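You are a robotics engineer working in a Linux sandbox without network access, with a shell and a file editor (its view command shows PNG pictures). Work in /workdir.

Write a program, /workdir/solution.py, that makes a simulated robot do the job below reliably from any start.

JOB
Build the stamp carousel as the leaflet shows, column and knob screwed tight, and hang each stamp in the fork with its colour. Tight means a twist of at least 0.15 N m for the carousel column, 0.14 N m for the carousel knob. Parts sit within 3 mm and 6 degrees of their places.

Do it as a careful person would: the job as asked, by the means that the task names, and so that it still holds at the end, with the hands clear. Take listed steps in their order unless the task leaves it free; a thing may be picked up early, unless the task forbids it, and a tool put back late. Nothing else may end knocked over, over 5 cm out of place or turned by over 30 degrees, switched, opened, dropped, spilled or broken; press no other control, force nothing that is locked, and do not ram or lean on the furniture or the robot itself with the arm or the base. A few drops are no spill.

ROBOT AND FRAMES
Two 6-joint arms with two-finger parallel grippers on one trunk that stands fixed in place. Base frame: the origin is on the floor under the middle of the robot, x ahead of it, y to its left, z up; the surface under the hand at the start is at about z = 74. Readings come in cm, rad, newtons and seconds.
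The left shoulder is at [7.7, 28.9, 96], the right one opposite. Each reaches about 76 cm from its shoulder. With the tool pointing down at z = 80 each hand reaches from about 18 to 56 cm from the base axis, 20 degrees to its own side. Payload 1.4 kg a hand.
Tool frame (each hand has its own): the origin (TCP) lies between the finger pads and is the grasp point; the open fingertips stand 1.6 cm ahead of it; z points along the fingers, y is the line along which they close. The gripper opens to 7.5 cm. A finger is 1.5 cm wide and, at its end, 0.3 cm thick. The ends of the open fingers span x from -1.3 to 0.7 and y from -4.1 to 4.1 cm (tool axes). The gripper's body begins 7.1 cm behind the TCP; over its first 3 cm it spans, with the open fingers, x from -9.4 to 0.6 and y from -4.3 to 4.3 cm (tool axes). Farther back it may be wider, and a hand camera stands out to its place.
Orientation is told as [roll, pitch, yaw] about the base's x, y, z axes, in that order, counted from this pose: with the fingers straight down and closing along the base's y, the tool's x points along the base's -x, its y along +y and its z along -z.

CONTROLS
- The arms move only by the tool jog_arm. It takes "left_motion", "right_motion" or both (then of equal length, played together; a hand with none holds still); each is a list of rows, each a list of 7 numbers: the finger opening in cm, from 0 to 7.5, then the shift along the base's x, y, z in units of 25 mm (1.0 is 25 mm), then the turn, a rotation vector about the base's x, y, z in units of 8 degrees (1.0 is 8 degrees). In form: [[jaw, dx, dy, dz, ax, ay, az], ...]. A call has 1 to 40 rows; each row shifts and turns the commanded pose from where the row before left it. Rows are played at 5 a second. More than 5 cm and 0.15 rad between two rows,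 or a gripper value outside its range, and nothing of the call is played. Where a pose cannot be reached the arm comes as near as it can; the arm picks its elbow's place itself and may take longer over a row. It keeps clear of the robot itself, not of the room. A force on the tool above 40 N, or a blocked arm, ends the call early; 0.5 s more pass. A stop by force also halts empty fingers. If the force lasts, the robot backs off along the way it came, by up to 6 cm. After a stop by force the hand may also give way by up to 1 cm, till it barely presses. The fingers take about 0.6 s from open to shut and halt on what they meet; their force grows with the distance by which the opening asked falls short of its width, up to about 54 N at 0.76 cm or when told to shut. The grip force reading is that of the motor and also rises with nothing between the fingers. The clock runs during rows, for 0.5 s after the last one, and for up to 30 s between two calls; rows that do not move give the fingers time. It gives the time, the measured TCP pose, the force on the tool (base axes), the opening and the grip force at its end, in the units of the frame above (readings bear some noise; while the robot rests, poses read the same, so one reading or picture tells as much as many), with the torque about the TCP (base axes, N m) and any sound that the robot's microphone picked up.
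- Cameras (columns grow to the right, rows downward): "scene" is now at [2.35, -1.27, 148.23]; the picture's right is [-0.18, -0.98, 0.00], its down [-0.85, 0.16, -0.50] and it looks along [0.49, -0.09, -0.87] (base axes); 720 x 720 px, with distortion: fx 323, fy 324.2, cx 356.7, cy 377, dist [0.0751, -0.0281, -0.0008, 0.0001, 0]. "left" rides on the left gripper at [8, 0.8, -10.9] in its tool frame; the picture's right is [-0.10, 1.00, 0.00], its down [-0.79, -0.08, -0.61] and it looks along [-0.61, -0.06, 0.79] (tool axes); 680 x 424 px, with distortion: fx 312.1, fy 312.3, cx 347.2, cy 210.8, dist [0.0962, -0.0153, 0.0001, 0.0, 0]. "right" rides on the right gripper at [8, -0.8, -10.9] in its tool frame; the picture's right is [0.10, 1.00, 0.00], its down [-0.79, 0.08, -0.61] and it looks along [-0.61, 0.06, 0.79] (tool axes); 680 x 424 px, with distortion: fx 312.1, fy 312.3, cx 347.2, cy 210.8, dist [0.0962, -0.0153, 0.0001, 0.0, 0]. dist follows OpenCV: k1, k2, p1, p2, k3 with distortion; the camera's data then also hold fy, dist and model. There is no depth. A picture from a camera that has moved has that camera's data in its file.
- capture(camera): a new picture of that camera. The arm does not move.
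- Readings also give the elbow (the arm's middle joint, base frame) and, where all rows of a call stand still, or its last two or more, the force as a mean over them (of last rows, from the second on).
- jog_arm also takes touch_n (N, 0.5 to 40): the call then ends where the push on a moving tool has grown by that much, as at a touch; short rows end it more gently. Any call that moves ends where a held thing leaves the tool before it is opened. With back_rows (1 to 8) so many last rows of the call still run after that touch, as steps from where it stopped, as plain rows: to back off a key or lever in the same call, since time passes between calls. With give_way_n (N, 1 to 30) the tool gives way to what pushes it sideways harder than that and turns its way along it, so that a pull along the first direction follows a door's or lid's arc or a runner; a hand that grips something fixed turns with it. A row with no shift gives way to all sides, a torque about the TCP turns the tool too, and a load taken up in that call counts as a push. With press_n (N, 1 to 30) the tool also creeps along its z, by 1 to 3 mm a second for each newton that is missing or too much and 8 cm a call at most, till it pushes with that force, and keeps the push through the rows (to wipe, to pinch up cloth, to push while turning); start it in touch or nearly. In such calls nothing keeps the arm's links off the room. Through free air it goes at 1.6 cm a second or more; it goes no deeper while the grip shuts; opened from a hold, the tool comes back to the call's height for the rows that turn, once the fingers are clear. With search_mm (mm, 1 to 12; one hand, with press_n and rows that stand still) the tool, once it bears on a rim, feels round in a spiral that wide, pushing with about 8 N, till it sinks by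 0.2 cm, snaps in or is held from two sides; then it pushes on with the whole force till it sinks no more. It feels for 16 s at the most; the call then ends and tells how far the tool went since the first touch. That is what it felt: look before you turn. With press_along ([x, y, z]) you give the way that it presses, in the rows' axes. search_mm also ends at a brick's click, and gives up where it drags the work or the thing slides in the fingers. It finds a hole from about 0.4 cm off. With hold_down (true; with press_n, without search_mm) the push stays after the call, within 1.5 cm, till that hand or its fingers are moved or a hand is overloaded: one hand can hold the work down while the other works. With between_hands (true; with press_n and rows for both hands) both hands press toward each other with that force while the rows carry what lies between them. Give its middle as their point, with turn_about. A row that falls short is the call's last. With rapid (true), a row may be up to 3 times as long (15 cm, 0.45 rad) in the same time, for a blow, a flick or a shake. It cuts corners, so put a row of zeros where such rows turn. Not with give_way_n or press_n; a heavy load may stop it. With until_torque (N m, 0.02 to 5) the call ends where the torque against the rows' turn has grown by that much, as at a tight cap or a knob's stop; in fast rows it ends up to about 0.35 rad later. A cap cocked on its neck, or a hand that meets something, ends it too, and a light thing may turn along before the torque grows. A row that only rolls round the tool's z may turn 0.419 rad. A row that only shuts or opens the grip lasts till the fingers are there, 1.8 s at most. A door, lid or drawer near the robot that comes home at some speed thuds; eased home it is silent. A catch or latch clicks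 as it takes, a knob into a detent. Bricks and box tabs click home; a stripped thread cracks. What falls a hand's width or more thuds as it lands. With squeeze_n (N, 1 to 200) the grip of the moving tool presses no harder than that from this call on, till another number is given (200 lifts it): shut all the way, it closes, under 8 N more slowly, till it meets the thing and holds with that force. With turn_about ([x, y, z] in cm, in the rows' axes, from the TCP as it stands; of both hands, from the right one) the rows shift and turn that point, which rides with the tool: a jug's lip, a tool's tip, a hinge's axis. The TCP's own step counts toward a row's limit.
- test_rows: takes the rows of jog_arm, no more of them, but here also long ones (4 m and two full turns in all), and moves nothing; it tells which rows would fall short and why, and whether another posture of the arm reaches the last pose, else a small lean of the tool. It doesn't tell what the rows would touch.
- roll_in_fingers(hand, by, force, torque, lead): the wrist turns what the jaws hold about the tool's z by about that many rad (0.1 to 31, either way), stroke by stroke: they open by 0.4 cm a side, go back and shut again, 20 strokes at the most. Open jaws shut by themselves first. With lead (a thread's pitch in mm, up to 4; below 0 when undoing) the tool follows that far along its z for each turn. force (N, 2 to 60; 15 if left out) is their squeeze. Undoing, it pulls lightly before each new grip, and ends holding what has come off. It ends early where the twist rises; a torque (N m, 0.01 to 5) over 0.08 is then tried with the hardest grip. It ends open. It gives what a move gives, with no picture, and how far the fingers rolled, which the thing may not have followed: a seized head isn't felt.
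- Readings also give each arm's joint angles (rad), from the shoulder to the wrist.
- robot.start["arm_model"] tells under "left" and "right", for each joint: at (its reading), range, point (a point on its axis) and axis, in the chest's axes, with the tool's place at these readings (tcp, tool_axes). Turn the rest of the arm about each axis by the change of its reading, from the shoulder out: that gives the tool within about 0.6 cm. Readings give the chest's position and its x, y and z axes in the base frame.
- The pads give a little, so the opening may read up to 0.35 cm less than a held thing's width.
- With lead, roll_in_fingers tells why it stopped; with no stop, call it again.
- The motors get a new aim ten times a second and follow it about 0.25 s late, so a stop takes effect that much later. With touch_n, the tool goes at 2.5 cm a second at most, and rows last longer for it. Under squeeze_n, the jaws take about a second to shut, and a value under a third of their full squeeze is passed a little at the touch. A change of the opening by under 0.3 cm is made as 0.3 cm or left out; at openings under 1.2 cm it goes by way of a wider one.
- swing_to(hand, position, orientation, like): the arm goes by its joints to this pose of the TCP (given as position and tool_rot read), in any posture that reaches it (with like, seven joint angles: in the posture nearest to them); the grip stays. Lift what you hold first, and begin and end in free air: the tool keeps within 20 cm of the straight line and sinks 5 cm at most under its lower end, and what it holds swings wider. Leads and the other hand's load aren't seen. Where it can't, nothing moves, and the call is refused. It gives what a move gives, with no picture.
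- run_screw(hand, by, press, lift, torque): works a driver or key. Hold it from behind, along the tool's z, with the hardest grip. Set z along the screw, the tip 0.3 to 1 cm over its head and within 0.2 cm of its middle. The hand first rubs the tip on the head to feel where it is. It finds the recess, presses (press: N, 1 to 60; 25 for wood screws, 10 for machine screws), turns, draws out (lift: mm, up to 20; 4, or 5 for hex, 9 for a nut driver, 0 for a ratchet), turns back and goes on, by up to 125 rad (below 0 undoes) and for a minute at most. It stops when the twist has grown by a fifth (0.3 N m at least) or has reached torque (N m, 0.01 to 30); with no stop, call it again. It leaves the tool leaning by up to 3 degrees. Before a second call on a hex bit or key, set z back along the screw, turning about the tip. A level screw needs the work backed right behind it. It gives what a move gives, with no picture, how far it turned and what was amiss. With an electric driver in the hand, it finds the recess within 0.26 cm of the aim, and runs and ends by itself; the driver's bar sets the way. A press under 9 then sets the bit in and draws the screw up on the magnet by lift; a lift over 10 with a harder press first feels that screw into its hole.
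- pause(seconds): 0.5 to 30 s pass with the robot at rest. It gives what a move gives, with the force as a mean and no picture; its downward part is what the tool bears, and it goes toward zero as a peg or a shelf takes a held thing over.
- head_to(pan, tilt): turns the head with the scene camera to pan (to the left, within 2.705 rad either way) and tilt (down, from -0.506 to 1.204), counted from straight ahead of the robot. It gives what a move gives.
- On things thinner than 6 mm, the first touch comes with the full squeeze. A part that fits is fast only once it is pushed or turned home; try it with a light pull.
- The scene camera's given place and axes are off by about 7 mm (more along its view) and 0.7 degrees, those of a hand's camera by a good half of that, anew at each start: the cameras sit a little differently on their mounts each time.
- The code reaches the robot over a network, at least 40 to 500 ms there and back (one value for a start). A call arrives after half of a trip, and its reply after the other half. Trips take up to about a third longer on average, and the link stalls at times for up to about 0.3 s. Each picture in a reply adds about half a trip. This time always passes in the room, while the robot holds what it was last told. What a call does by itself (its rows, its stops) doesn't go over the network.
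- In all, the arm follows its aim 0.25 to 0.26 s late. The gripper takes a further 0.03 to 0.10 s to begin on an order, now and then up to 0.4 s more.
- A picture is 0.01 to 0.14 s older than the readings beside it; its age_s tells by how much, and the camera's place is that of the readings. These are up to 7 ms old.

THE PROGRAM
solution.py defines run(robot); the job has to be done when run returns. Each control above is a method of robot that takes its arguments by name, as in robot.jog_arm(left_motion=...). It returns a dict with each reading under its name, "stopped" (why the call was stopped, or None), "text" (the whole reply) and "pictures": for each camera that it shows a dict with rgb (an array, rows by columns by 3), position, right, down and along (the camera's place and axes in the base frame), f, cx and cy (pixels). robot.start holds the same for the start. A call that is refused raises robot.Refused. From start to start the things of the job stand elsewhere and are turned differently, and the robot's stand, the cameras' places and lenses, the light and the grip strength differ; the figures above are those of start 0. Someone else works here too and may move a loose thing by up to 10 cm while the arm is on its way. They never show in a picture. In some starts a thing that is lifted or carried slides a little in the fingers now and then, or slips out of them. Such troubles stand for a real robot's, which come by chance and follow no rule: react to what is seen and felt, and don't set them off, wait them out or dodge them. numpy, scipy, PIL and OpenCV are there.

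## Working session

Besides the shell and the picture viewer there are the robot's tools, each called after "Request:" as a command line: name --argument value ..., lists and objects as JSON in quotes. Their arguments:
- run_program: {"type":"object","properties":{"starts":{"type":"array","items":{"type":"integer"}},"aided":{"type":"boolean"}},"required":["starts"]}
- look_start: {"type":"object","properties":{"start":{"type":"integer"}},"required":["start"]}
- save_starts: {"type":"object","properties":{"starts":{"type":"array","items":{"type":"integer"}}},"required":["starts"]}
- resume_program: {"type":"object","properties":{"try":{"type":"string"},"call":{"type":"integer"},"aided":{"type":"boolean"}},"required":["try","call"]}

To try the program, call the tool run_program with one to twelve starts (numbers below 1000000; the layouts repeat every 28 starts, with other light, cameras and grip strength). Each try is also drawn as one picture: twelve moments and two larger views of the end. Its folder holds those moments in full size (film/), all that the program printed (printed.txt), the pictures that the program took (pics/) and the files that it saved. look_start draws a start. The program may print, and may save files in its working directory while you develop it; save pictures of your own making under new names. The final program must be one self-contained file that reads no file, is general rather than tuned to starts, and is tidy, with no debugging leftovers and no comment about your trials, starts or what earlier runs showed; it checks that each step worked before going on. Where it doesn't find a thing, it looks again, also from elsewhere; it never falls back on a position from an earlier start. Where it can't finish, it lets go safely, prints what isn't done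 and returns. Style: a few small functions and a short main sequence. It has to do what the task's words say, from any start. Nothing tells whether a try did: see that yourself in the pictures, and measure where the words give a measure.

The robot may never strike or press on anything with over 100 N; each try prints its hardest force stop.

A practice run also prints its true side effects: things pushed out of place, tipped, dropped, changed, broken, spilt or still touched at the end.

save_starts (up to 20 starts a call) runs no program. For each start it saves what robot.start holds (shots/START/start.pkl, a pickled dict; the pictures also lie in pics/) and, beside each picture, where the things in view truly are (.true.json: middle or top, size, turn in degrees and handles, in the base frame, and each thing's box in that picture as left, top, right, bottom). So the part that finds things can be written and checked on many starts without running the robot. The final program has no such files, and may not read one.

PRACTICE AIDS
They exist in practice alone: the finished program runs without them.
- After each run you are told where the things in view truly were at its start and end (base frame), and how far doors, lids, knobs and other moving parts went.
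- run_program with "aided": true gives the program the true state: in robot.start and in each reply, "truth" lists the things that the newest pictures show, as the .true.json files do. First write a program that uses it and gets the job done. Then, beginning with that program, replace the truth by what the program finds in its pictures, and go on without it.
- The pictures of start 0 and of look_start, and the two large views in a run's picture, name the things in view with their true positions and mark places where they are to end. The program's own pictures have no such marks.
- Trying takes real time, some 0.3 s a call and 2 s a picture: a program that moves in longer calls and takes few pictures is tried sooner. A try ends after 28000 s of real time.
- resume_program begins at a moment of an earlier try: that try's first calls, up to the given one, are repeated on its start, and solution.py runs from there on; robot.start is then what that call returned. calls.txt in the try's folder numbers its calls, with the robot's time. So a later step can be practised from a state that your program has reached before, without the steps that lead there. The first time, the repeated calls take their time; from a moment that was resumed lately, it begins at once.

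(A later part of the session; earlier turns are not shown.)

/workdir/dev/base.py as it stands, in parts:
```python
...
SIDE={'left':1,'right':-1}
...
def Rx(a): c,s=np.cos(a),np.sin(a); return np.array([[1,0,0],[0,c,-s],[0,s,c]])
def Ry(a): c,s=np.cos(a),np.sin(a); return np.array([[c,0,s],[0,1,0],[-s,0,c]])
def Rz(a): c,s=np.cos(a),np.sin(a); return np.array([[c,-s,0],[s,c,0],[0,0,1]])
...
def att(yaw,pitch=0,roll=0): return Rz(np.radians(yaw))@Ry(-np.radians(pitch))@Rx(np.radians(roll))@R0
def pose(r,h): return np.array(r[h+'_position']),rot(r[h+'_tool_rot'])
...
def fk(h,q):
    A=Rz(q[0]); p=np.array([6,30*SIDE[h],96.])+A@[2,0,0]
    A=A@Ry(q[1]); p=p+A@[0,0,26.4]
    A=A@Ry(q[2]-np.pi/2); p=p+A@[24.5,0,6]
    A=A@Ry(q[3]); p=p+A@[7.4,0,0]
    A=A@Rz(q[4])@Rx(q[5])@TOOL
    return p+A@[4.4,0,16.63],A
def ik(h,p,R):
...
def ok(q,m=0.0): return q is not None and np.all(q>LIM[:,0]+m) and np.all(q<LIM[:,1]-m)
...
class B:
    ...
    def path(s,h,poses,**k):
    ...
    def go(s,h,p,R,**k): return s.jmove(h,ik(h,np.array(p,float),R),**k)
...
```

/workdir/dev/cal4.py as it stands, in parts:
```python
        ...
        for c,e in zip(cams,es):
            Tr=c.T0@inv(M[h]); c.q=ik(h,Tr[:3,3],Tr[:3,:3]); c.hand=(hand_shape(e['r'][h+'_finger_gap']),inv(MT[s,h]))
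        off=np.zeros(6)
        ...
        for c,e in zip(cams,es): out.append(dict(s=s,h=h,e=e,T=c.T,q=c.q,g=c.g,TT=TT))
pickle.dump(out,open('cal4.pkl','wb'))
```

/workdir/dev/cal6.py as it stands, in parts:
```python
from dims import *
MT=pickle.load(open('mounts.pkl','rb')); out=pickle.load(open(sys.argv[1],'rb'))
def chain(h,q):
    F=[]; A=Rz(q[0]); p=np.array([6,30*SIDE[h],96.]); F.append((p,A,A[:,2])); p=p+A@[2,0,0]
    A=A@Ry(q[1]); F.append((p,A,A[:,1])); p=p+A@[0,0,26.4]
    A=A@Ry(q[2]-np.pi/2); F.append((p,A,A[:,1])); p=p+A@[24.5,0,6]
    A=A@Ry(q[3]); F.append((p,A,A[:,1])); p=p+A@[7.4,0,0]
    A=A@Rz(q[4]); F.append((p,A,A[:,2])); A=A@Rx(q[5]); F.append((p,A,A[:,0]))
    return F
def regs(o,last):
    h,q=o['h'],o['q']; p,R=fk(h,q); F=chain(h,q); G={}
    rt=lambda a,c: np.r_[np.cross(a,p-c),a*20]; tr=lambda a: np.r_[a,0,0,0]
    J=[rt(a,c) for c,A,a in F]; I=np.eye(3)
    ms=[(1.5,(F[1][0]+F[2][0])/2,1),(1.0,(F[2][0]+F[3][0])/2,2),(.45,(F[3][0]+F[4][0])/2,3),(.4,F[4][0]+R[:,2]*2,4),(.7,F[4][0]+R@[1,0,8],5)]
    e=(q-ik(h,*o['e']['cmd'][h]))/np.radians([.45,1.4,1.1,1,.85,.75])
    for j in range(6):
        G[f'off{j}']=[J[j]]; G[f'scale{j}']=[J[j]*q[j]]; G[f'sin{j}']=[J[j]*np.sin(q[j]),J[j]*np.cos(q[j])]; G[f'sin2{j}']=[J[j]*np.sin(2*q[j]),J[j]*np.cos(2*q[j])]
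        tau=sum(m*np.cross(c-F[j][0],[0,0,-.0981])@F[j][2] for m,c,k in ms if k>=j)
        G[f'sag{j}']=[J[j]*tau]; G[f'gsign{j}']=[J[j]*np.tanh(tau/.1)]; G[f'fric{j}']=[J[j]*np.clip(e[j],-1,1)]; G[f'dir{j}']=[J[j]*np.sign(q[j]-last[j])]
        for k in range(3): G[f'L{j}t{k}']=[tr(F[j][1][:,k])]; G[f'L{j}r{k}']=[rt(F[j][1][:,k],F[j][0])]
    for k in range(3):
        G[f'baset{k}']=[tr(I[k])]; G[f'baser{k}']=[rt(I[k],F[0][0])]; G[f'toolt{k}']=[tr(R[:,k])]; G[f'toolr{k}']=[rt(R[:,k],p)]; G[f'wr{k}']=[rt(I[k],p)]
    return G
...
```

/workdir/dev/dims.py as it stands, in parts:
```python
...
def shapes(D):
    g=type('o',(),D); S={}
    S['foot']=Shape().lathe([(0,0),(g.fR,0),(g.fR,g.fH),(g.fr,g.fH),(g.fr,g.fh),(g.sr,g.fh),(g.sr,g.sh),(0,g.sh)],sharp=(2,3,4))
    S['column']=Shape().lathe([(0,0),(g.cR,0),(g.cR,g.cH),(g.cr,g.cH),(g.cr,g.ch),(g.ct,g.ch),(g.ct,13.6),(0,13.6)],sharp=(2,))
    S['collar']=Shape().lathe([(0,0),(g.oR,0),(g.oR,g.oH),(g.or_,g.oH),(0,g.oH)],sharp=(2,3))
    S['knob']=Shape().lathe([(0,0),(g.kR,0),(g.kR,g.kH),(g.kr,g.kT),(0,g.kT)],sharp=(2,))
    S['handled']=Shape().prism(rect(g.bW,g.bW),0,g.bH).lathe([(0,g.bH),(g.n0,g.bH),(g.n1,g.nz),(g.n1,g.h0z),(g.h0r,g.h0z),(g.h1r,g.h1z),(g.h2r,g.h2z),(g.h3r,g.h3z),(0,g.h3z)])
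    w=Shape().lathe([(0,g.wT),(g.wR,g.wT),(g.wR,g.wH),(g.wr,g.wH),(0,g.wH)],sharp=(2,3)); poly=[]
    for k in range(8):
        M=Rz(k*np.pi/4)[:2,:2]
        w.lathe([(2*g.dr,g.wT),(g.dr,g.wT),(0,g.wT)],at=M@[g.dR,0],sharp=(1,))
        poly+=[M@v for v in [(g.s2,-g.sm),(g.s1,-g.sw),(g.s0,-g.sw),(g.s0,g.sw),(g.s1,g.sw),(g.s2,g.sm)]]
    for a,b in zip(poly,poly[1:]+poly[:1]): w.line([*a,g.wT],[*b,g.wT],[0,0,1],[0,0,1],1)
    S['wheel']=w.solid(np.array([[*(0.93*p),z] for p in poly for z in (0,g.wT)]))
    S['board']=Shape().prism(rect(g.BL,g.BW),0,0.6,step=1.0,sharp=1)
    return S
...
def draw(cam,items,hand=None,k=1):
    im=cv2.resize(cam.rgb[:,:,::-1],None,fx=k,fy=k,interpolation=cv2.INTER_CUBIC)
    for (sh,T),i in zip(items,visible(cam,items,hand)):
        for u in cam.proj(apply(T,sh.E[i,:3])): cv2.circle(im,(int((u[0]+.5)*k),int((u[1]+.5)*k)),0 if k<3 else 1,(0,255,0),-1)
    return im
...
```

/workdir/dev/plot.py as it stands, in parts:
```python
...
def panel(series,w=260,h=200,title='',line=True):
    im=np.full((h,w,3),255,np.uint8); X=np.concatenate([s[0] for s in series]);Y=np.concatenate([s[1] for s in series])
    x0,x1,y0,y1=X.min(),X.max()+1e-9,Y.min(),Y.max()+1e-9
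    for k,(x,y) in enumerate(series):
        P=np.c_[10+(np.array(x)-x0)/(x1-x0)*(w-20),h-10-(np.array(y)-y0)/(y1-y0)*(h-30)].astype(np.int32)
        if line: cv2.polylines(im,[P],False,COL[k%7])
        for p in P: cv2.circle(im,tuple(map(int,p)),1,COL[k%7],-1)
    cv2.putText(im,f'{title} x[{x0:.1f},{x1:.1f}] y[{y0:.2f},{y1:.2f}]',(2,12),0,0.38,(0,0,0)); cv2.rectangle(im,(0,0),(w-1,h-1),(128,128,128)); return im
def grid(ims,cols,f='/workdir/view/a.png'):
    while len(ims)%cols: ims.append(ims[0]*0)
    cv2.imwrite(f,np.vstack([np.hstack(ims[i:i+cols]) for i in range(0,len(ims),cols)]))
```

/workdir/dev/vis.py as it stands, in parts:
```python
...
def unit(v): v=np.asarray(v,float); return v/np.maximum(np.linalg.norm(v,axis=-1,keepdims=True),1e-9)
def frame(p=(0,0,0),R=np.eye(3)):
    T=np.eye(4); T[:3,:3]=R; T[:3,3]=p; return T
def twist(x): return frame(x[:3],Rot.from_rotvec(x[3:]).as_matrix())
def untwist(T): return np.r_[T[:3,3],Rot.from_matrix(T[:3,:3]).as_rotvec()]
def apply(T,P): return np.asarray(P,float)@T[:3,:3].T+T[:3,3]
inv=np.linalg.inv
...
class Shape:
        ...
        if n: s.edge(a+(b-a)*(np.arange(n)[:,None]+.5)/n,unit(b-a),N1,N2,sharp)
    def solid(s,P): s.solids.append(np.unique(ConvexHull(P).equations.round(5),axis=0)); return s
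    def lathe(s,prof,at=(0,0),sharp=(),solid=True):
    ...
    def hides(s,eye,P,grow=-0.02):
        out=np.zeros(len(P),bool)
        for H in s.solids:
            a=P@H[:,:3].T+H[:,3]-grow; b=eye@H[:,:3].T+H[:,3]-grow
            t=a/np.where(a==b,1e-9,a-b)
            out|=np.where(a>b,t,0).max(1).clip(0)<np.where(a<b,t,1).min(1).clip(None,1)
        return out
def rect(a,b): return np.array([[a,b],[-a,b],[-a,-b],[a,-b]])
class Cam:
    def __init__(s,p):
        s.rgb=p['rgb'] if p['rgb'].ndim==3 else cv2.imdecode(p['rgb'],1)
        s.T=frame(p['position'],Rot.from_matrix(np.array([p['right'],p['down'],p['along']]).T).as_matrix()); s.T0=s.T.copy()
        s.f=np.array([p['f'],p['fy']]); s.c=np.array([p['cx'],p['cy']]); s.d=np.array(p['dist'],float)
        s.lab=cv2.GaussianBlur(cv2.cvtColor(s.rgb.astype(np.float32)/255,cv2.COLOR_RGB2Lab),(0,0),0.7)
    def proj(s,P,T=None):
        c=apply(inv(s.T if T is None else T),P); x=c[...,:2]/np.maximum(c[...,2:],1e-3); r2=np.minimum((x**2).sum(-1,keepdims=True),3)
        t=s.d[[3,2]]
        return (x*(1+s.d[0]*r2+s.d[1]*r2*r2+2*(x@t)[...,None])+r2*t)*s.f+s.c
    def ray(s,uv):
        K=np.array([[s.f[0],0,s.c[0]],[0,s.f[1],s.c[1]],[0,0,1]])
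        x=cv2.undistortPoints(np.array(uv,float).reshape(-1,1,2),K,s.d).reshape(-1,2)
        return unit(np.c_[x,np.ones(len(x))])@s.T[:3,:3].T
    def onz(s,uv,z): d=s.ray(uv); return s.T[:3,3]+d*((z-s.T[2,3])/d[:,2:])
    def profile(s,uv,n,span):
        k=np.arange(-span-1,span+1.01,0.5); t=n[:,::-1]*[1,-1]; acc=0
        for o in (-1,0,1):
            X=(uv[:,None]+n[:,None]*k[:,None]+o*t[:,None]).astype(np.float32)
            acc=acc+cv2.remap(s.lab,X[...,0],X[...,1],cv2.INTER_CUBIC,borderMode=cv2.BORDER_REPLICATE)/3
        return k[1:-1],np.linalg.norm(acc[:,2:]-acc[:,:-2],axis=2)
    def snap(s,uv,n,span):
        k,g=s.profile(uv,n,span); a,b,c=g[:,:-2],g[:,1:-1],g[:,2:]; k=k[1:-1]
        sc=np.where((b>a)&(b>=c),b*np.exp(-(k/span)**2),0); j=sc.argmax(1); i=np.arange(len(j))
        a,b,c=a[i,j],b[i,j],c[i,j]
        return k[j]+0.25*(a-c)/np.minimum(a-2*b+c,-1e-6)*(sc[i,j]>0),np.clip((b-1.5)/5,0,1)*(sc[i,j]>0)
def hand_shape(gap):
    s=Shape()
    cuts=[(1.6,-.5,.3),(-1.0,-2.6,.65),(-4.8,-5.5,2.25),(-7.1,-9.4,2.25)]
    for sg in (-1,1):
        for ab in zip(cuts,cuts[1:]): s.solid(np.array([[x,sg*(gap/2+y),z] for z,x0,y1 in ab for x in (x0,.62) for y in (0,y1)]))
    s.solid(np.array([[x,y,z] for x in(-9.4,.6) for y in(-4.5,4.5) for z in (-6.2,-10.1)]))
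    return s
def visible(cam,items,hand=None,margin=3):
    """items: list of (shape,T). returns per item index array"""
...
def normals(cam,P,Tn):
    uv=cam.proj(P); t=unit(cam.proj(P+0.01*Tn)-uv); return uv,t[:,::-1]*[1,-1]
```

```bash
cd /workdir/dev; python3 - <<'E'
s=open('vis.py').read()
s=s.replace("""        out=np.zeros(len(P),bool)
        for H in s.solids:
""","""        out=np.zeros(len(P),bool); v=unit(P-eye); Pall=P
        for H,c,r in s.solids:
            k=np.flatnonzero(np.linalg.norm(np.cross(c-eye,v),axis=1)<r+abs(grow))
            if not len(k): continue
            P=Pall[k]
""").replace("out|=np.where","out[k]|=np.where").replace("s.solids.append(np.unique(ConvexHull(P).equations.round(5),axis=0))","c=P.mean(0); s.solids.append((np.unique(ConvexHull(P).equations.round(5),axis=0),c,np.linalg.norm(P-c,axis=1).max()))")
s=s.replace("""        s.lab=cv2.GaussianBlur(cv2.cvtColor(s.rgb.astype(np.float32)/255,cv2.COLOR_RGB2Lab),(0,0),0.7)
""","""    @property
    def lab(s): return cv2.GaussianBlur((s.rgb.astype(np.float32)/255)**np.float32(GAM[0]),(0,0),0.7)
""").replace("class Cam:","GAM=[1.0]\nclass Cam:").replace("acc=0\n","acc=0; lab=s.lab\n").replace("cv2.remap(s.lab","cv2.remap(lab")
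s=s.replace("return k[1:-1],np.linalg.norm(acc[:,2:]-acc[:,:-2],axis=2)","s.lev=(acc[:,4:]+acc[:,:-4]).mean(2).clip(1e-4)/2\n        return k[1:-1],np.linalg.norm(acc[:,2:]-acc[:,:-2],axis=2)")
s=s.replace("k=k[1:-1]\n        sc","k=k[1:-1]; m=70/GAM[0]*s.lev**(1/GAM[0]-1); a,b,c=a*m,b*m,c*m\n        sc")
open('vis.py','w').write(s)
s=open('dims.py').read()
s=s.replace("(g.fr,g.fH),(g.fr,g.fh)","(g.fr,g.fb),(g.fr,g.fh)").replace("(g.ct,g.ch),(g.ct,13.6)","(g.ct,g.ch+.1),(g.ct,13.6)").replace("(g.h0r,g.h0z),(g.h1r,g.h1z),","(g.h0r,g.h0z),").replace("(0,g.h3z)","(0,6.4)")
open('dims.py','w').write(s)
E
cat > cal7.py <<'E'
from dims import *
GAM[0]=float(sys.argv[1])
MT=pickle.load(open('mounts.pkl','rb')); out=[o for o in pickle.load(open('cal4.pkl','rb')) if o['g']>.65]
D=pickle.load(open('D.pkl','rb')); D.update(fb=1.4,fh=2.0,ct=.36); del D['h1r'],D['h1z']
use=[];objs={}
for o in out:
    c=Cam(o['e']['pic']); c.T=o['T']; c.o=o; c.hand=(hand_shape(7.5),inv(MT[o['s'],o['h']])); objs[o['s']]=o['TT']
    if o['e']['r'][o['h']+'_finger_gap']>7: use.append(c)
keys=list(D); nd=len(keys); no=15; ss=list(objs); xo=np.zeros((3,no,3))
for span in (3,2,2,1.5):
    S=shapes(D); dS=[shapes({**D,k:D[k]+1e-5}) for k in keys]
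    N=nd+9*no; H=np.diag(np.r_[np.ones(nd)*100,np.tile([1/.01**2,1/.01**2,1/.003**2],3*no)]); g=-H@np.r_[np.zeros(nd),xo.ravel()]; st=[]; res=[]
    for c in use:
        si=ss.index(c.o['s']); TT=c.o['TT']; TO=[frame(T[:3,3]+[x[0],x[1],0],Rz(x[2])@T[:3,:3]) for (k,T),x in zip(TT,xo[si])]; items=[(S[k],T) for (k,_),T in zip(TT,TO)]
        vis=visible(c,items,(c.hand[0],c.T@c.hand[1]))
        P=np.vstack([apply(T,s.E[i,:3]) for (s,T),i in zip(items,vis)]); Tn=np.vstack([s.E[i,3:6]@T[:3,:3].T for (s,T),i in zip(items,vis)]); oid=np.concatenate([np.full(len(i),j) for j,i in enumerate(vis)])
        uv,n=normals(c,P,Tn); d,w=c.snap(uv,n,span); res.append(np.median(abs(d[w>.5]))); w=w/(1+(d/(span/2))**2)**2
        df=lambda Q,T=None: ((c.proj(Q,T)-uv)*n).sum(1)/1e-5
        J=np.stack([df(P,c.T@twist(1e-5*e)) for e in np.eye(6)],1)
        dx,dy,dz=df(P+[1e-5,0,0]),df(P+[0,1e-5,0]),df(P+[0,0,1e-5]); G=np.c_[dx,dy,dz]
        K=[((np.vstack([apply(T,Sx[k].E[i,:3]) for (k,_),T,i in zip(TT,TO,vis)])-P)*G).sum(1)/1e-5 for Sx in dS]
        for j in range(len(TT)): r=P-TO[j][:3,3]; K+=[dx*(oid==j),dy*(oid==j),(dy*r[:,0]-dx*r[:,1])*(oid==j)]
        K=np.stack(K,1); ix=np.r_[:nd,nd+si*3*no+np.arange(3*len(TT))]
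        A=inv(J.T@(J*w[:,None])+np.eye(6)*1); Bm=J.T@(K*w[:,None]); b=J.T@(w*d); c.o['cov']=A
        H[np.ix_(ix,ix)]+=K.T@(K*w[:,None])-Bm.T@A@Bm; g[ix]+=K.T@(w*d)-Bm.T@A@b; st.append((A,Bm,b,ix))
    dv=np.linalg.solve(H,g)
    for k,x in zip(keys,dv): D[k]+=x
    xo+=dv[nd:].reshape(3,-1,3)
    for c,(A,Bm,b,ix) in zip(use,st): c.T=c.o['T']=c.T@twist(A@(b-Bm@dv[ix]))
print(GAM,np.mean(res),{k:round(float(v),2) for k,v in D.items()}); pickle.dump(D,open(f'D{sys.argv[1]}.pkl','wb'))
for c in use: c.o['e']={k:v for k,v in c.o['e'].items() if k!='pic'}
pickle.dump([c.o for c in use],open(f'cal7_{sys.argv[1]}.pkl','wb'))
E
export OMP_NUM_THREADS=1; time (python3 cal7.py 1 & python3 cal7.py 2.2; wait)
```

```text
[1.0] 0.19468404691546193 {'fR': 6.14, 'fH': 0.81, 'fr': 1.58, 'fh': 1.67, 'sr': 0.39, 'sh': 3.3, 'cR': 1.23, 'cH': 7.88, 'cr': 0.49, 'ch': 12.55, 'ct': 0.35, 'oR': 1.05, 'or_': 0.55, 'oH': 1.14, 'kR': 1.41, 'kH': 1.65, 'kr': 0.99, 'kT': 2.04, 'bW': 1.35, 'bH': 1.76, 'n0': 0.75, 'n1': 0.43, 'nz': 2.39, 'h0r': 1.1, 'h0z': 4.65, 'h2r': 1.13, 'h2z': 5.58, 'h3r': 0.9, 'h3z': 6.16, 'wR': 1.29, 'wr': 0.52, 'wH': 2.13, 'wT': 0.28, 'dR': 4.3, 'dr': 0.78, 's0': 5.93, 's1': 7.68, 's2': 8.35, 'sw': 0.5, 'sm': 1.03, 'BW': 8.93, 'BL': 37.93, 'fb': 1.61}
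[2.2] 0.16112578686687254 {'fR': 6.17, 'fH': 0.82, 'fr': 1.59, 'fh': 1.78, 'sr': 0.38, 'sh': 3.3, 'cR': 1.24, 'cH': 7.9, 'cr': 0.5, 'ch': 12.57, 'ct': 0.36, 'oR': 1.04, 'or_': 0.6, 'oH': 1.19, 'kR': 1.45, 'kH': 1.69, 'kr': 1.03, 'kT': 2.06, 'bW': 1.36, 'bH': 1.78, 'n0': 0.78, 'n1': 0.45, 'nz': 2.45, 'h0r': 1.12, 'h0z': 4.66, 'h2r': 1.14, 'h2z': 5.63, 'h3r': 0.91, 'h3z': 6.19, 'wR': 1.28, 'wr': 0.58, 'wH': 2.17, 'wT': 0.31, 'dR': 4.3, 'dr': 0.8, 's0': 5.9, 's1': 7.68, 's2': 8.33, 'sw': 0.53, 'sm': 1.03, 'BW': 8.94, 'BL': 37.96, 'fb': 1.61}
real	0m27.767s
user	0m52.539s
sys	0m2.038s
```

```bash
cd /workdir/dev; cat > cal8.py <<'E'
from dims import *
from scipy.optimize import least_squares
MT=pickle.load(open('mounts.pkl','rb')); out=pickle.load(open('cal7_2.2.pkl','rb'))
src=open('cal6.py').read(); exec(src[src.index('def chain'):src.index('def regs')])
KP=np.array([80,80,80,10,10,10.])
sets=sorted({(o['s'],o['h']) for o in out})
for o in out:
    h,q=o['h'],o['q']; p,R=fk(h,q); F=chain(h,q)
    ms=[(1.5,(F[1][0]+F[2][0])/2,1),(1.0,(F[2][0]+F[3][0])/2,2),(.45,(F[3][0]+F[4][0])/2+F[3][1][:,2]*3,3),(.4,F[4][0]+R[:,2]*2,4),(.7,F[4][0]+R@[1,0,8],5)]
    o['tau']=np.array([sum(m*np.cross(c-F[j][0],[0,0,-.0981])@F[j][2] for m,c,k in ms if k>=j) for j in range(6)])
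    o['err']=q-ik(h,*o['e']['cmd'][h]); o['W']=np.linalg.cholesky(inv(o['cov']*1.0+np.diag([.015**2]*3+[.0007**2]*3))).T
    o['k']=sets.index((o['s'],o['h']))
def model(o,x,g):
    t=o['tau']+KP*o['err']*g[21:27]
    q=o['q']+x[:6]+np.radians(g[3:9])*np.tanh(t/np.exp(g[15:21]))+np.radians(g[9:15])*(o['tau']+KP*o['err'])
    B=frame([6,30*SIDE[o['h']],96])
    return B@twist(x[6:12])@inv(B)@frame(*fk(o['h'],q))@frame(g[:3])@twist(np.r_[0,0,0,x[12:15]])@MT[o['s'],o['h']]
g0=np.r_[0,0,0,np.full(6,.2),np.zeros(6),np.log([.3,.3,.3,.1,.1,.1]),np.ones(6)]; gs=np.r_[1,1,1,np.full(6,.1),np.full(6,.2),np.full(6,1),np.full(6,.3)]
xs=np.array([.02,.02,.02,.1,.1,.1,2,2,2,.02,.02,.0001,.003,.003,.003])
def res(v):
    g=v[:27]; X=v[27:].reshape(-1,15)
    return np.r_[np.concatenate([o['W']@untwist(inv(o['T'])@model(o,X[o['k']],g)) for o in out]),(g-g0)/gs,(X/xs).ravel()]
r=least_squares(res,np.r_[g0,np.zeros(15*len(sets))],x_scale='jac',max_nfev=10,loss='soft_l1',f_scale=2); v=r.x; g=v[:27]; X=v[27:].reshape(-1,15)
print('tool',g[:3],'play',g[3:9],'\nsag',g[9:15],'t0',np.exp(g[15:21]),g[21:27])
for k,x in zip(sets,X): print(k,np.degrees(x[:6]).round(2),x[6:9].round(2),np.degrees(x[9:]).round(2))
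E=np.array([untwist(MT[o['s'],o['h']]@inv(o['T'])@model(o,X[o['k']],g)@inv(MT[o['s'],o['h']])) for o in out]); print(E[:,:3].std(0),np.degrees(E[:,3:].std(0)))
print(np.percentile([o['tau'] for o in out],[5,50,95],axis=0))
E
time python3 cal8.py
cat > z1.py <<'E'
from dims import *
out=pickle.load(open('cal4.pkl','rb')); D=pickle.load(open('D2.2.pkl','rb')); D.update(fb=1.4,fh=2.2,sh=3.4); S=shapes(D); ims=[]
for i in (13,14,15,18):
    o=out[i]; c=Cam(o['e']['pic']); c.T=o['T']; items=[(S[k],T) for k,T in o['TT'] if k=='foot']
    c.rgb=(255*(c.rgb/255)**.6).astype(np.uint8)
    im=draw(c,items,None,4); u=(c.proj(items[0][1][:3,3]+[0,0,1.5])*4).astype(int); ims.append(im[u[1]-190:u[1]+190,u[0]-190:u[0]+190])
cv2.imwrite('/workdir/view/a.png',np.hstack(ims))
# leaflet top view
im=cv2.imread('/workdir/runs/003_start0/pics/019_right.png'); import json
p=json.load(open('/workdir/runs/003_start0/pics/019_right.json')); p['rgb']=im[:,:,::-1]; c=Cam(p)
big=cv2.resize(im[:110,230:350],None,fx=6,fy=6,interpolation=cv2.INTER_CUBIC); sat=cv2.cvtColor(cv2.GaussianBlur(big,(0,0),3),cv2.COLOR_BGR2HSV)[...,1]
n,l,st,ce=cv2.connectedComponentsWithStats((sat>85).astype(np.uint8)); k=[i for i in range(1,n) if 800<st[i,4]<6000]
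P=(ce[k]+.5)/6-.5+[230,0]; r=c.ray(P)@c.T[:3,:3]; P=r[:,:2]/r[:,2:]; d=P-P.mean(0); print(len(k))
o=np.argsort(np.linalg.norm(d,axis=1)); A,Bb=o[:8],o[8:]; A=A[np.argsort(np.arctan2(d[A,1],d[A,0]))]
a=np.arange(8)*np.pi/4; H=cv2.findHomography(P[A],4.3*np.c_[np.cos(a),np.sin(a)])[0]; Q=cv2.perspectiveTransform(P[Bb][None],H)[0]; print(np.linalg.norm(Q-Q.mean(0),axis=1))
E
python3 z1.py
```

```text
tool [ 0.071 -0.012 -0.022] play [0.208 0.2   0.212 0.273 0.124 0.195] 
sag [ 0.033  0.001  0.004  0.13  -0.255  0.017] t0 [0.33  0.3   0.3   0.154 0.39  0.18 ] [0.905 1.    1.    0.536 2.229 0.694]
(0, 'left') [ 0.05 -0.21 -0.1  -0.41  0.21  2.2 ] [-0.08 -0.05 -0.07] [ 0.07 -0.25  0.   -0.31 -0.03  0.61]
(0, 'right') [-0.04 -0.04 -0.03  0.06  0.2  -2.23] [ 0.02 -0.02  0.05] [ 0.06 -0.07 -0.   -0.27 -0.09 -0.54]
(11, 'left') [ 0.11 -0.62 -0.68 -1.1  -0.86 -1.07] [-0.32 -0.11 -0.25] [-1.47 -0.38  0.01  0.5  -1.34 -1.15]
(11, 'right') [ 0.03 -0.05 -0.01  0.05  0.09 -2.55] [0.07 0.02 0.06] [ 0.06 -0.1   0.    0.08  0.19 -0.47]
(21, 'left') [ 0.25  0.51  0.58  1.11  0.3  -0.1 ] [0.52 0.06 0.26] [ 0.38  0.17  0.01  0.11  0.46 -0.1 ]
(21, 'right') [ 0.15  0.11  0.09  0.26 -0.68 -0.91] [0.11 0.01 0.13] [-0.53 -0.21  0.02  0.35 -0.1  -0.91]
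[0.247 0.273 0.252] [0.751 0.659 0.423]
[[ 0.     4.043  4.611  0.023 -0.325 -0.019]
 [ 0.     7.143  5.333  0.315  0.005 -0.001]
 [ 0.    10.567  5.778  0.802  0.201  0.017]]
16
[6.602 6.638 6.578 6.638 6.668 6.66  6.678 6.649]
real	0m19.198s
user	0m20.362s
sys	0m0.068s
```

View /workdir/view/a.png

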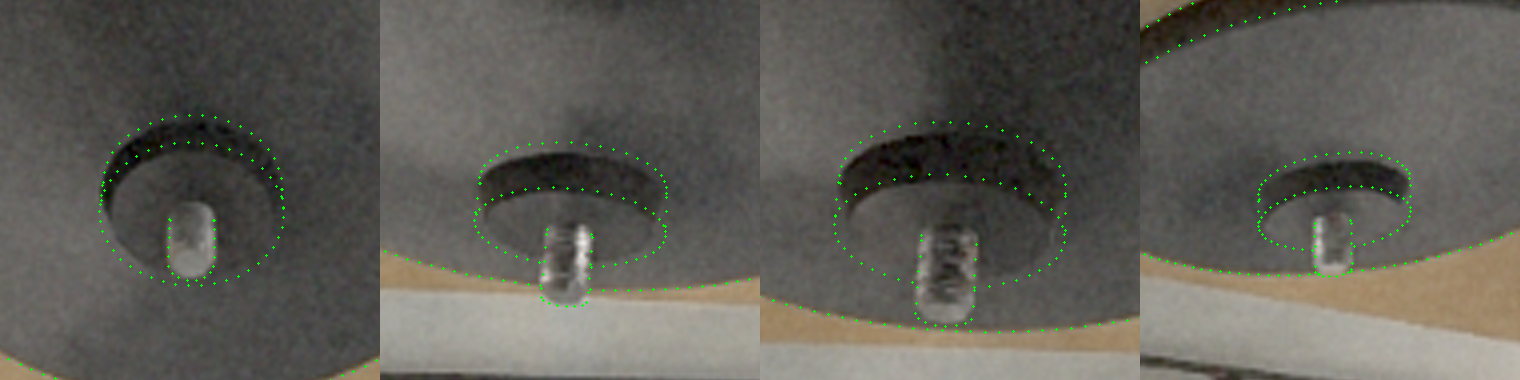

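```bash
cd /workdir/dev; sed -i "s/x_scale='jac',max_nfev=10,loss='soft_l1',f_scale=2); v=r.x/x_scale='jac',max_nfev=20); r=least_squares(res,r.x,x_scale='jac',max_nfev=8,loss='soft_l1',f_scale=2); v=r.x/" cal8.py; time python3 cal8.py
```

```text
tool [ 0.194  0.011 -0.01 ] play [0.233 0.197 0.191 0.186 0.203 0.226] 
sag [-0.038  0.04   0.024  0.211  0.176  0.131] t0 [0.423 0.3   0.3   0.15  0.14  0.407] [0.968 1.    1.    0.614 0.693 0.882]
(0, 'left') [-0.16 -0.08  0.32 -1.19  0.44  2.42] [-0.22 -0.16 -0.  ] [-0.04 -0.95 -0.    0.06 -0.08  0.03]
(0, 'right') [-0.16 -0.04 -0.33  0.66  0.74 -2.88] [ 0.22  0.03 -0.2 ] [-0.14 -0.85 -0.   -0.21 -0.11  0.09]
(11, 'left') [ 0.63 -0.02 -0.74 -4.77 -2.72 -2.02] [-2.1   0.5  -0.02] [ 0.32 -0.71  0.    0.12 -0.23 -0.22]
(11, 'right') [-0.15 -0.75 -0.07  0.68  0.2  -3.36] [ 0.39  0.22 -0.09] [ 0.05 -0.17 -0.    0.02  0.03  0.18]
(21, 'left') [ 0.19 -0.    0.3   3.85  0.05 -0.13] [ 1.78 -0.19 -0.43] [ 0.07 -1.04  0.    0.02  0.07 -0.19]
(21, 'right') [ 0.37  0.4  -0.73  1.62 -1.28 -1.62] [ 0.45  0.2  -0.21] [-0.05 -0.93  0.   -0.08  0.01  0.07]
[0.048 0.045 0.041] [0.082 0.076 0.086]
[[ 0.     4.043  4.611  0.023 -0.325 -0.019]
 [ 0.     7.143  5.333  0.315  0.005 -0.001]
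 [ 0.    10.567  5.778  0.802  0.201  0.017]]
real	0m40.517s
user	0m42.826s
sys	0m0.036s
```

```bash
cd /workdir
cat dev/base.py > solution.py; cat >> solution.py <<'E'
KP=np.array([80,80,80,10,10,10.])
def chain(h,q):
    F=[]; A=Rz(q[0]); p=np.array([6,30*SIDE[h],96.]); F.append((p,A,A[:,2])); p=p+A@[2,0,0]
    A=A@Ry(q[1]); F.append((p,A,A[:,1])); p=p+A@[0,0,26.4]
    A=A@Ry(q[2]-np.pi/2); F.append((p,A,A[:,1])); p=p+A@[24.5,0,6]
    A=A@Ry(q[3]); F.append((p,A,A[:,1])); p=p+A@[7.4,0,0]
    A=A@Rz(q[4]); F.append((p,A,A[:,2])); A=A@Rx(q[5]); F.append((p,A,A[:,0]))
    return F
def grav(h,q):
    p,R=fk(h,q); F=chain(h,q)
    ms=[(1.5,(F[1][0]+F[2][0])/2,1),(1.0,(F[2][0]+F[3][0])/2,2),(.45,(F[3][0]+F[4][0])/2+F[3][1][:,2]*3,3),(.4,F[4][0]+R[:,2]*2,4),(.7,F[4][0]+R@[1,0,8],5)]
    return np.array([sum(m*np.cross(c-F[j][0],[0,0,-.0981])@F[j][2] for m,c,k in ms if k>=j) for j in range(6)])
def link(b,h):
    q=ik(h,*pose(b.r,h)); e=q-ik(h,*b.cmd[h]); g=grav(h,q)
    return q+np.radians(.2)*np.tanh((g+KP*e*[1,1,1,.65,.7,.9])/[.42,.3,.3,.15,.15,.3])
def run(robot):
    b=B(robot); t0=time.time(); rng=np.random.default_rng(0); h='right'; out=[]
    b.go('left',[26,38,98],att(0))
    for i in range(24):
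        while True:
            p=np.array([rng.uniform(26,36),rng.uniform(-12,0),rng.uniform(82,93)]); R=att(rng.uniform(10,70),rng.uniform(0,25)); q=ik(h,p,R)
            if ok(q,.06) and ok(ik(h,p+[0,0,3],R),.06): break
        b.go(h,p+[0,0,3],R); a=link(b,h); g=abs(grav(h,q))
        D=np.radians(np.array([.62,.8,.6,1.1,1.0,.82])+g*[0,.1,.09,.2,.2,0]); C=np.radians([0,.35,.35,.1,0,0])
        rec=[]
        def note(tag): a=link(b,h); rec.append((tag,a-q,ik(h,*b.cmd[h])-q,fk(h,a)[0]-p,b.r['time_s'])); return a
        note('pre'); s=np.sign(q-a); mode=i%3
        ts=np.array([.2,.45,.7,.88,.97,1])
        qs=[a+(q-a)*t+s*D-C for t in ts]
        if mode==2: qs+=[q-C+s*D*f for f in (-1.3,1.25,-1.2,1.1,-1.0,.9,-.8,0)]
        b.path(h,[fk(h,x) for x in qs]); a=note('ff')
        for k in range(3):
            e=q-a; s=np.sign(e)*(abs(e)>np.radians(.05))
            if mode==0: qs=[q-C+s*D*f for f in (.7,.9,1,1,0)]
            if mode==1: qs=[q-C+s*D*f for f in (.7,.9)]
            if mode==2: qs=[q-C+np.sign(e)*D*f*(1-.1*k)+e*.7 for f in (1.1,-1.1,1,-1,.9,-.9,0)]
            b.path(h,[fk(h,x) for x in qs]); a=note('c')
        b.r=robot.pause(seconds=1); note('rest'); out.append((mode,q,D,C,rec))
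    pickle.dump(out,open('sv.pkl','wb')); print(time.time()-t0)
E
```

```text
(no output)
```

Request:
run_program --starts '[3]' --aided true

```text
start 3: the program ran to its end; ended at 237 s after 145 calls; force stops 0; side effects: none; picture: runs/008_start3/film.png
truly, at the start (base frame, cm): carousel foot middle [51.0, 1.0, 76.3], turned -90.0 degrees; brass collar middle [54.5, -40.6, 74.6], turned 147.0 degrees; brass collar middle [43.9, -16.2, 75.2], turned 121.0 degrees; red handled stamp middle [43.8, 35.0, 77.8], turned 85.0 degrees; orange handled stamp middle [42.6, -21.7, 77.8], turned 170.0 degrees; yellow handled stamp middle [50.0, 34.1, 77.8], turned -19.0 degrees; green handled stamp middle [28.8, 19.7, 77.2], turned 70.0 degrees; teal handled stamp middle [54.5, 36.9, 77.8], turned 5.0 degrees; blue handled stamp middle [65.3, -30.9, 75.3], turned -35.0 degrees; purple handled stamp middle [46.4, -27.7, 77.8], turned 105.0 degrees; pink handled stamp middle [56.8, -34.8, 77.8], turned 88.0 degrees; carousel wheel middle [51.0, 18.0, 76.5], turned -90.0 degrees; carousel column middle [47.0, -10.5, 81.4], turned -90.0 degrees; carousel knob middle [48.3, -21.3, 75.6], turned -27.0 degrees; stamp board middle [51.0, 1.0, 75.2], turned -90.0 degrees
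truly, at the end (base frame, cm): carousel foot middle [51.0, 1.0, 76.3], turned -90.0 degrees; brass collar middle [43.9, -16.2, 75.2], turned 121.0 degrees; red handled stamp middle [43.8, 35.0, 77.8], turned 85.0 degrees; orange handled stamp middle [42.6, -21.7, 77.8], turned 170.0 degrees; yellow handled stamp middle [50.0, 34.1, 77.8], turned -19.0 degrees; green handled stamp middle [28.8, 19.7, 77.2], turned 70.0 degrees; teal handled stamp middle [54.5, 36.9, 77.8], turned 5.0 degrees; blue handled stamp middle [65.3, -30.9, 75.3], turned -35.0 degrees; carousel wheel middle [51.0, 18.0, 76.5], turned -90.0 degrees; carousel column middle [47.0, -10.5, 81.4], turned -90.0 degrees; carousel knob middle [48.3, -21.3, 75.6], turned -27.0 degrees; stamp board middle [51.0, 1.0, 75.2], turned -90.0 degrees; stamp carousel leaflet middle [74.3, 1.9, 87.3], turned -98.0 degrees
252.00162196159363
```

```bash
cd /workdir/dev; cat > sv.py <<'E'
from base import *; from plot import *; import glob
out=pickle.load(open(sorted(glob.glob('/workdir/runs/*/sv.pkl'))[-1],'rb')); ims=[]
for m in range(3):
    O=[o for o in out if o[0]==m]
    for k in range(len(O[0][4])):
        E=np.array([o[4][k][3] for o in O]); Q=np.degrees([o[4][k][1] for o in O]); S=np.sign([o[4][k-1][1] for o in O])
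        print(m,O[0][4][k][0],np.sqrt((E**2).mean(0)).round(2),np.sqrt((Q**2).mean(0)).round(2),'short',(Q*S).mean(0).round(2),'mean',Q.mean(0).round(2))
    for j in range(6): ims.append(panel([(np.degrees([-o[4][k-1][1][j] for o in O]),np.degrees([o[4][k][1][j]-o[4][k-1][1][j] for o in O])) for k in (2,3,4)],line=False,title=f'm{m}q{j}'))
grid(ims,6)
E
python3 sv.py
```

```text
0 pre [0.54 0.49 2.78] [0.4  2.6  4.33 7.75 1.06 2.02] short [ 0.09 -0.6   4.25  1.99  0.18  0.67] mean [ 0.15 -1.78 -4.25  7.57  0.03  0.04]
0 ff [0.12 0.07 0.21] [0.19 0.44 0.17 0.11 0.22 0.19] short [-0.15 -0.39  0.07  0.01 -0.12 -0.04] mean [-0.12  0.32 -0.07  0.01  0.16 -0.16]
0 c [0.15 0.12 0.13] [0.14 0.23 0.28 0.28 0.17 0.08] short [ 0.   -0.01 -0.07 -0.21 -0.1   0.03] mean [ 0.03  0.17 -0.17  0.1  -0.11 -0.03]
0 c [0.15 0.05 0.07] [0.12 0.17 0.18 0.2  0.2  0.1 ] short [-0.1   0.03 -0.04 -0.12 -0.14  0.  ] mean [-0.02  0.1  -0.02  0.04  0.1  -0.07]
0 c [0.13 0.12 0.07] [0.12 0.15 0.2  0.22 0.13 0.08] short [-0.08 -0.03 -0.1  -0.14 -0.07 -0.02] mean [-0.06  0.1  -0.13  0.09 -0.04 -0.01]
0 rest [0.12 0.12 0.07] [0.1  0.15 0.19 0.22 0.12 0.07] short [0.06 0.11 0.13 0.18 0.04 0.03] mean [-0.02  0.1  -0.14  0.09 -0.04 -0.01]
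1 pre [0.49 0.38 2.46] [0.45 1.24 4.78 5.86 0.97 1.76] short [-0.1  -0.17  0.3   1.25 -0.56  0.81] mean [ 0.14 -0.75 -4.71  5.61 -0.52  0.7 ]
1 ff [0.1  0.08 0.24] [0.15 0.45 0.21 0.19 0.28 0.12] short [-0.13 -0.37  0.09 -0.01 -0.24 -0.07] mean [-0.09  0.38 -0.09 -0.01  0.09  0.05]
1 c [0.07 0.06 0.12] [0.19 0.29 0.14 0.17 0.2  0.07] short [-0.03  0.06 -0.02 -0.12 -0.02  0.01] mean [-0.    0.19 -0.08  0.07  0.1  -0.03]
1 c [0.09 0.07 0.06] [0.14 0.16 0.14 0.16 0.15 0.07] short [-0.04 -0.03  0.06 -0.1  -0.06 -0.01] mean [ 0.01  0.05 -0.01 -0.   -0.06  0.01]
1 c [0.08 0.11 0.1 ] [0.15 0.1  0.23 0.18 0.09 0.12] short [ 0.01 -0.06 -0.17 -0.1   0.04  0.05] mean [-0.07  0.04  0.05  0.03  0.04 -0.02]
1 rest [0.11 0.12 0.13] [0.15 0.16 0.25 0.23 0.11 0.1 ] short [0.08 0.1  0.2  0.14 0.03 0.06] mean [-0.07  0.05  0.03  0.05  0.07 -0.03]
2 pre [0.39 0.43 2.57] [0.44 1.95 3.95 5.54 1.12 1.87] short [ 0.22 -0.98  0.54  1.99 -0.74  0.65] mean [-0.12 -1.33 -3.86  5.35  0.45 -0.55]
2 ff [0.07 0.06 0.11] [0.09 0.32 0.27 0.33 0.15 0.14] short [ 0.07 -0.21  0.14  0.21 -0.09  0.06] mean [-0.07  0.24 -0.14  0.21  0.09 -0.08]
2 c [0.06 0.05 0.11] [0.09 0.3  0.2  0.21 0.12 0.15] short [0.04 0.28 0.17 0.17 0.08 0.09] mean [-0.05  0.23 -0.13  0.13  0.07 -0.09]
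2 c [0.06 0.03 0.11] [0.08 0.29 0.16 0.15 0.11 0.16] short [0.03 0.27 0.14 0.12 0.09 0.11] mean [-0.03  0.22 -0.12  0.08  0.05 -0.1 ]
2 c [0.07 0.04 0.12] [0.11 0.26 0.11 0.12 0.08 0.16] short [0.05 0.24 0.08 0.11 0.06 0.1 ] mean [-0.05  0.2  -0.07  0.04  0.05 -0.07]
2 rest [0.06 0.04 0.12] [0.12 0.26 0.12 0.13 0.08 0.15] short [0.1  0.24 0.09 0.12 0.05 0.1 ] mean [-0.03  0.19 -0.07  0.05  0.03 -0.07]
```

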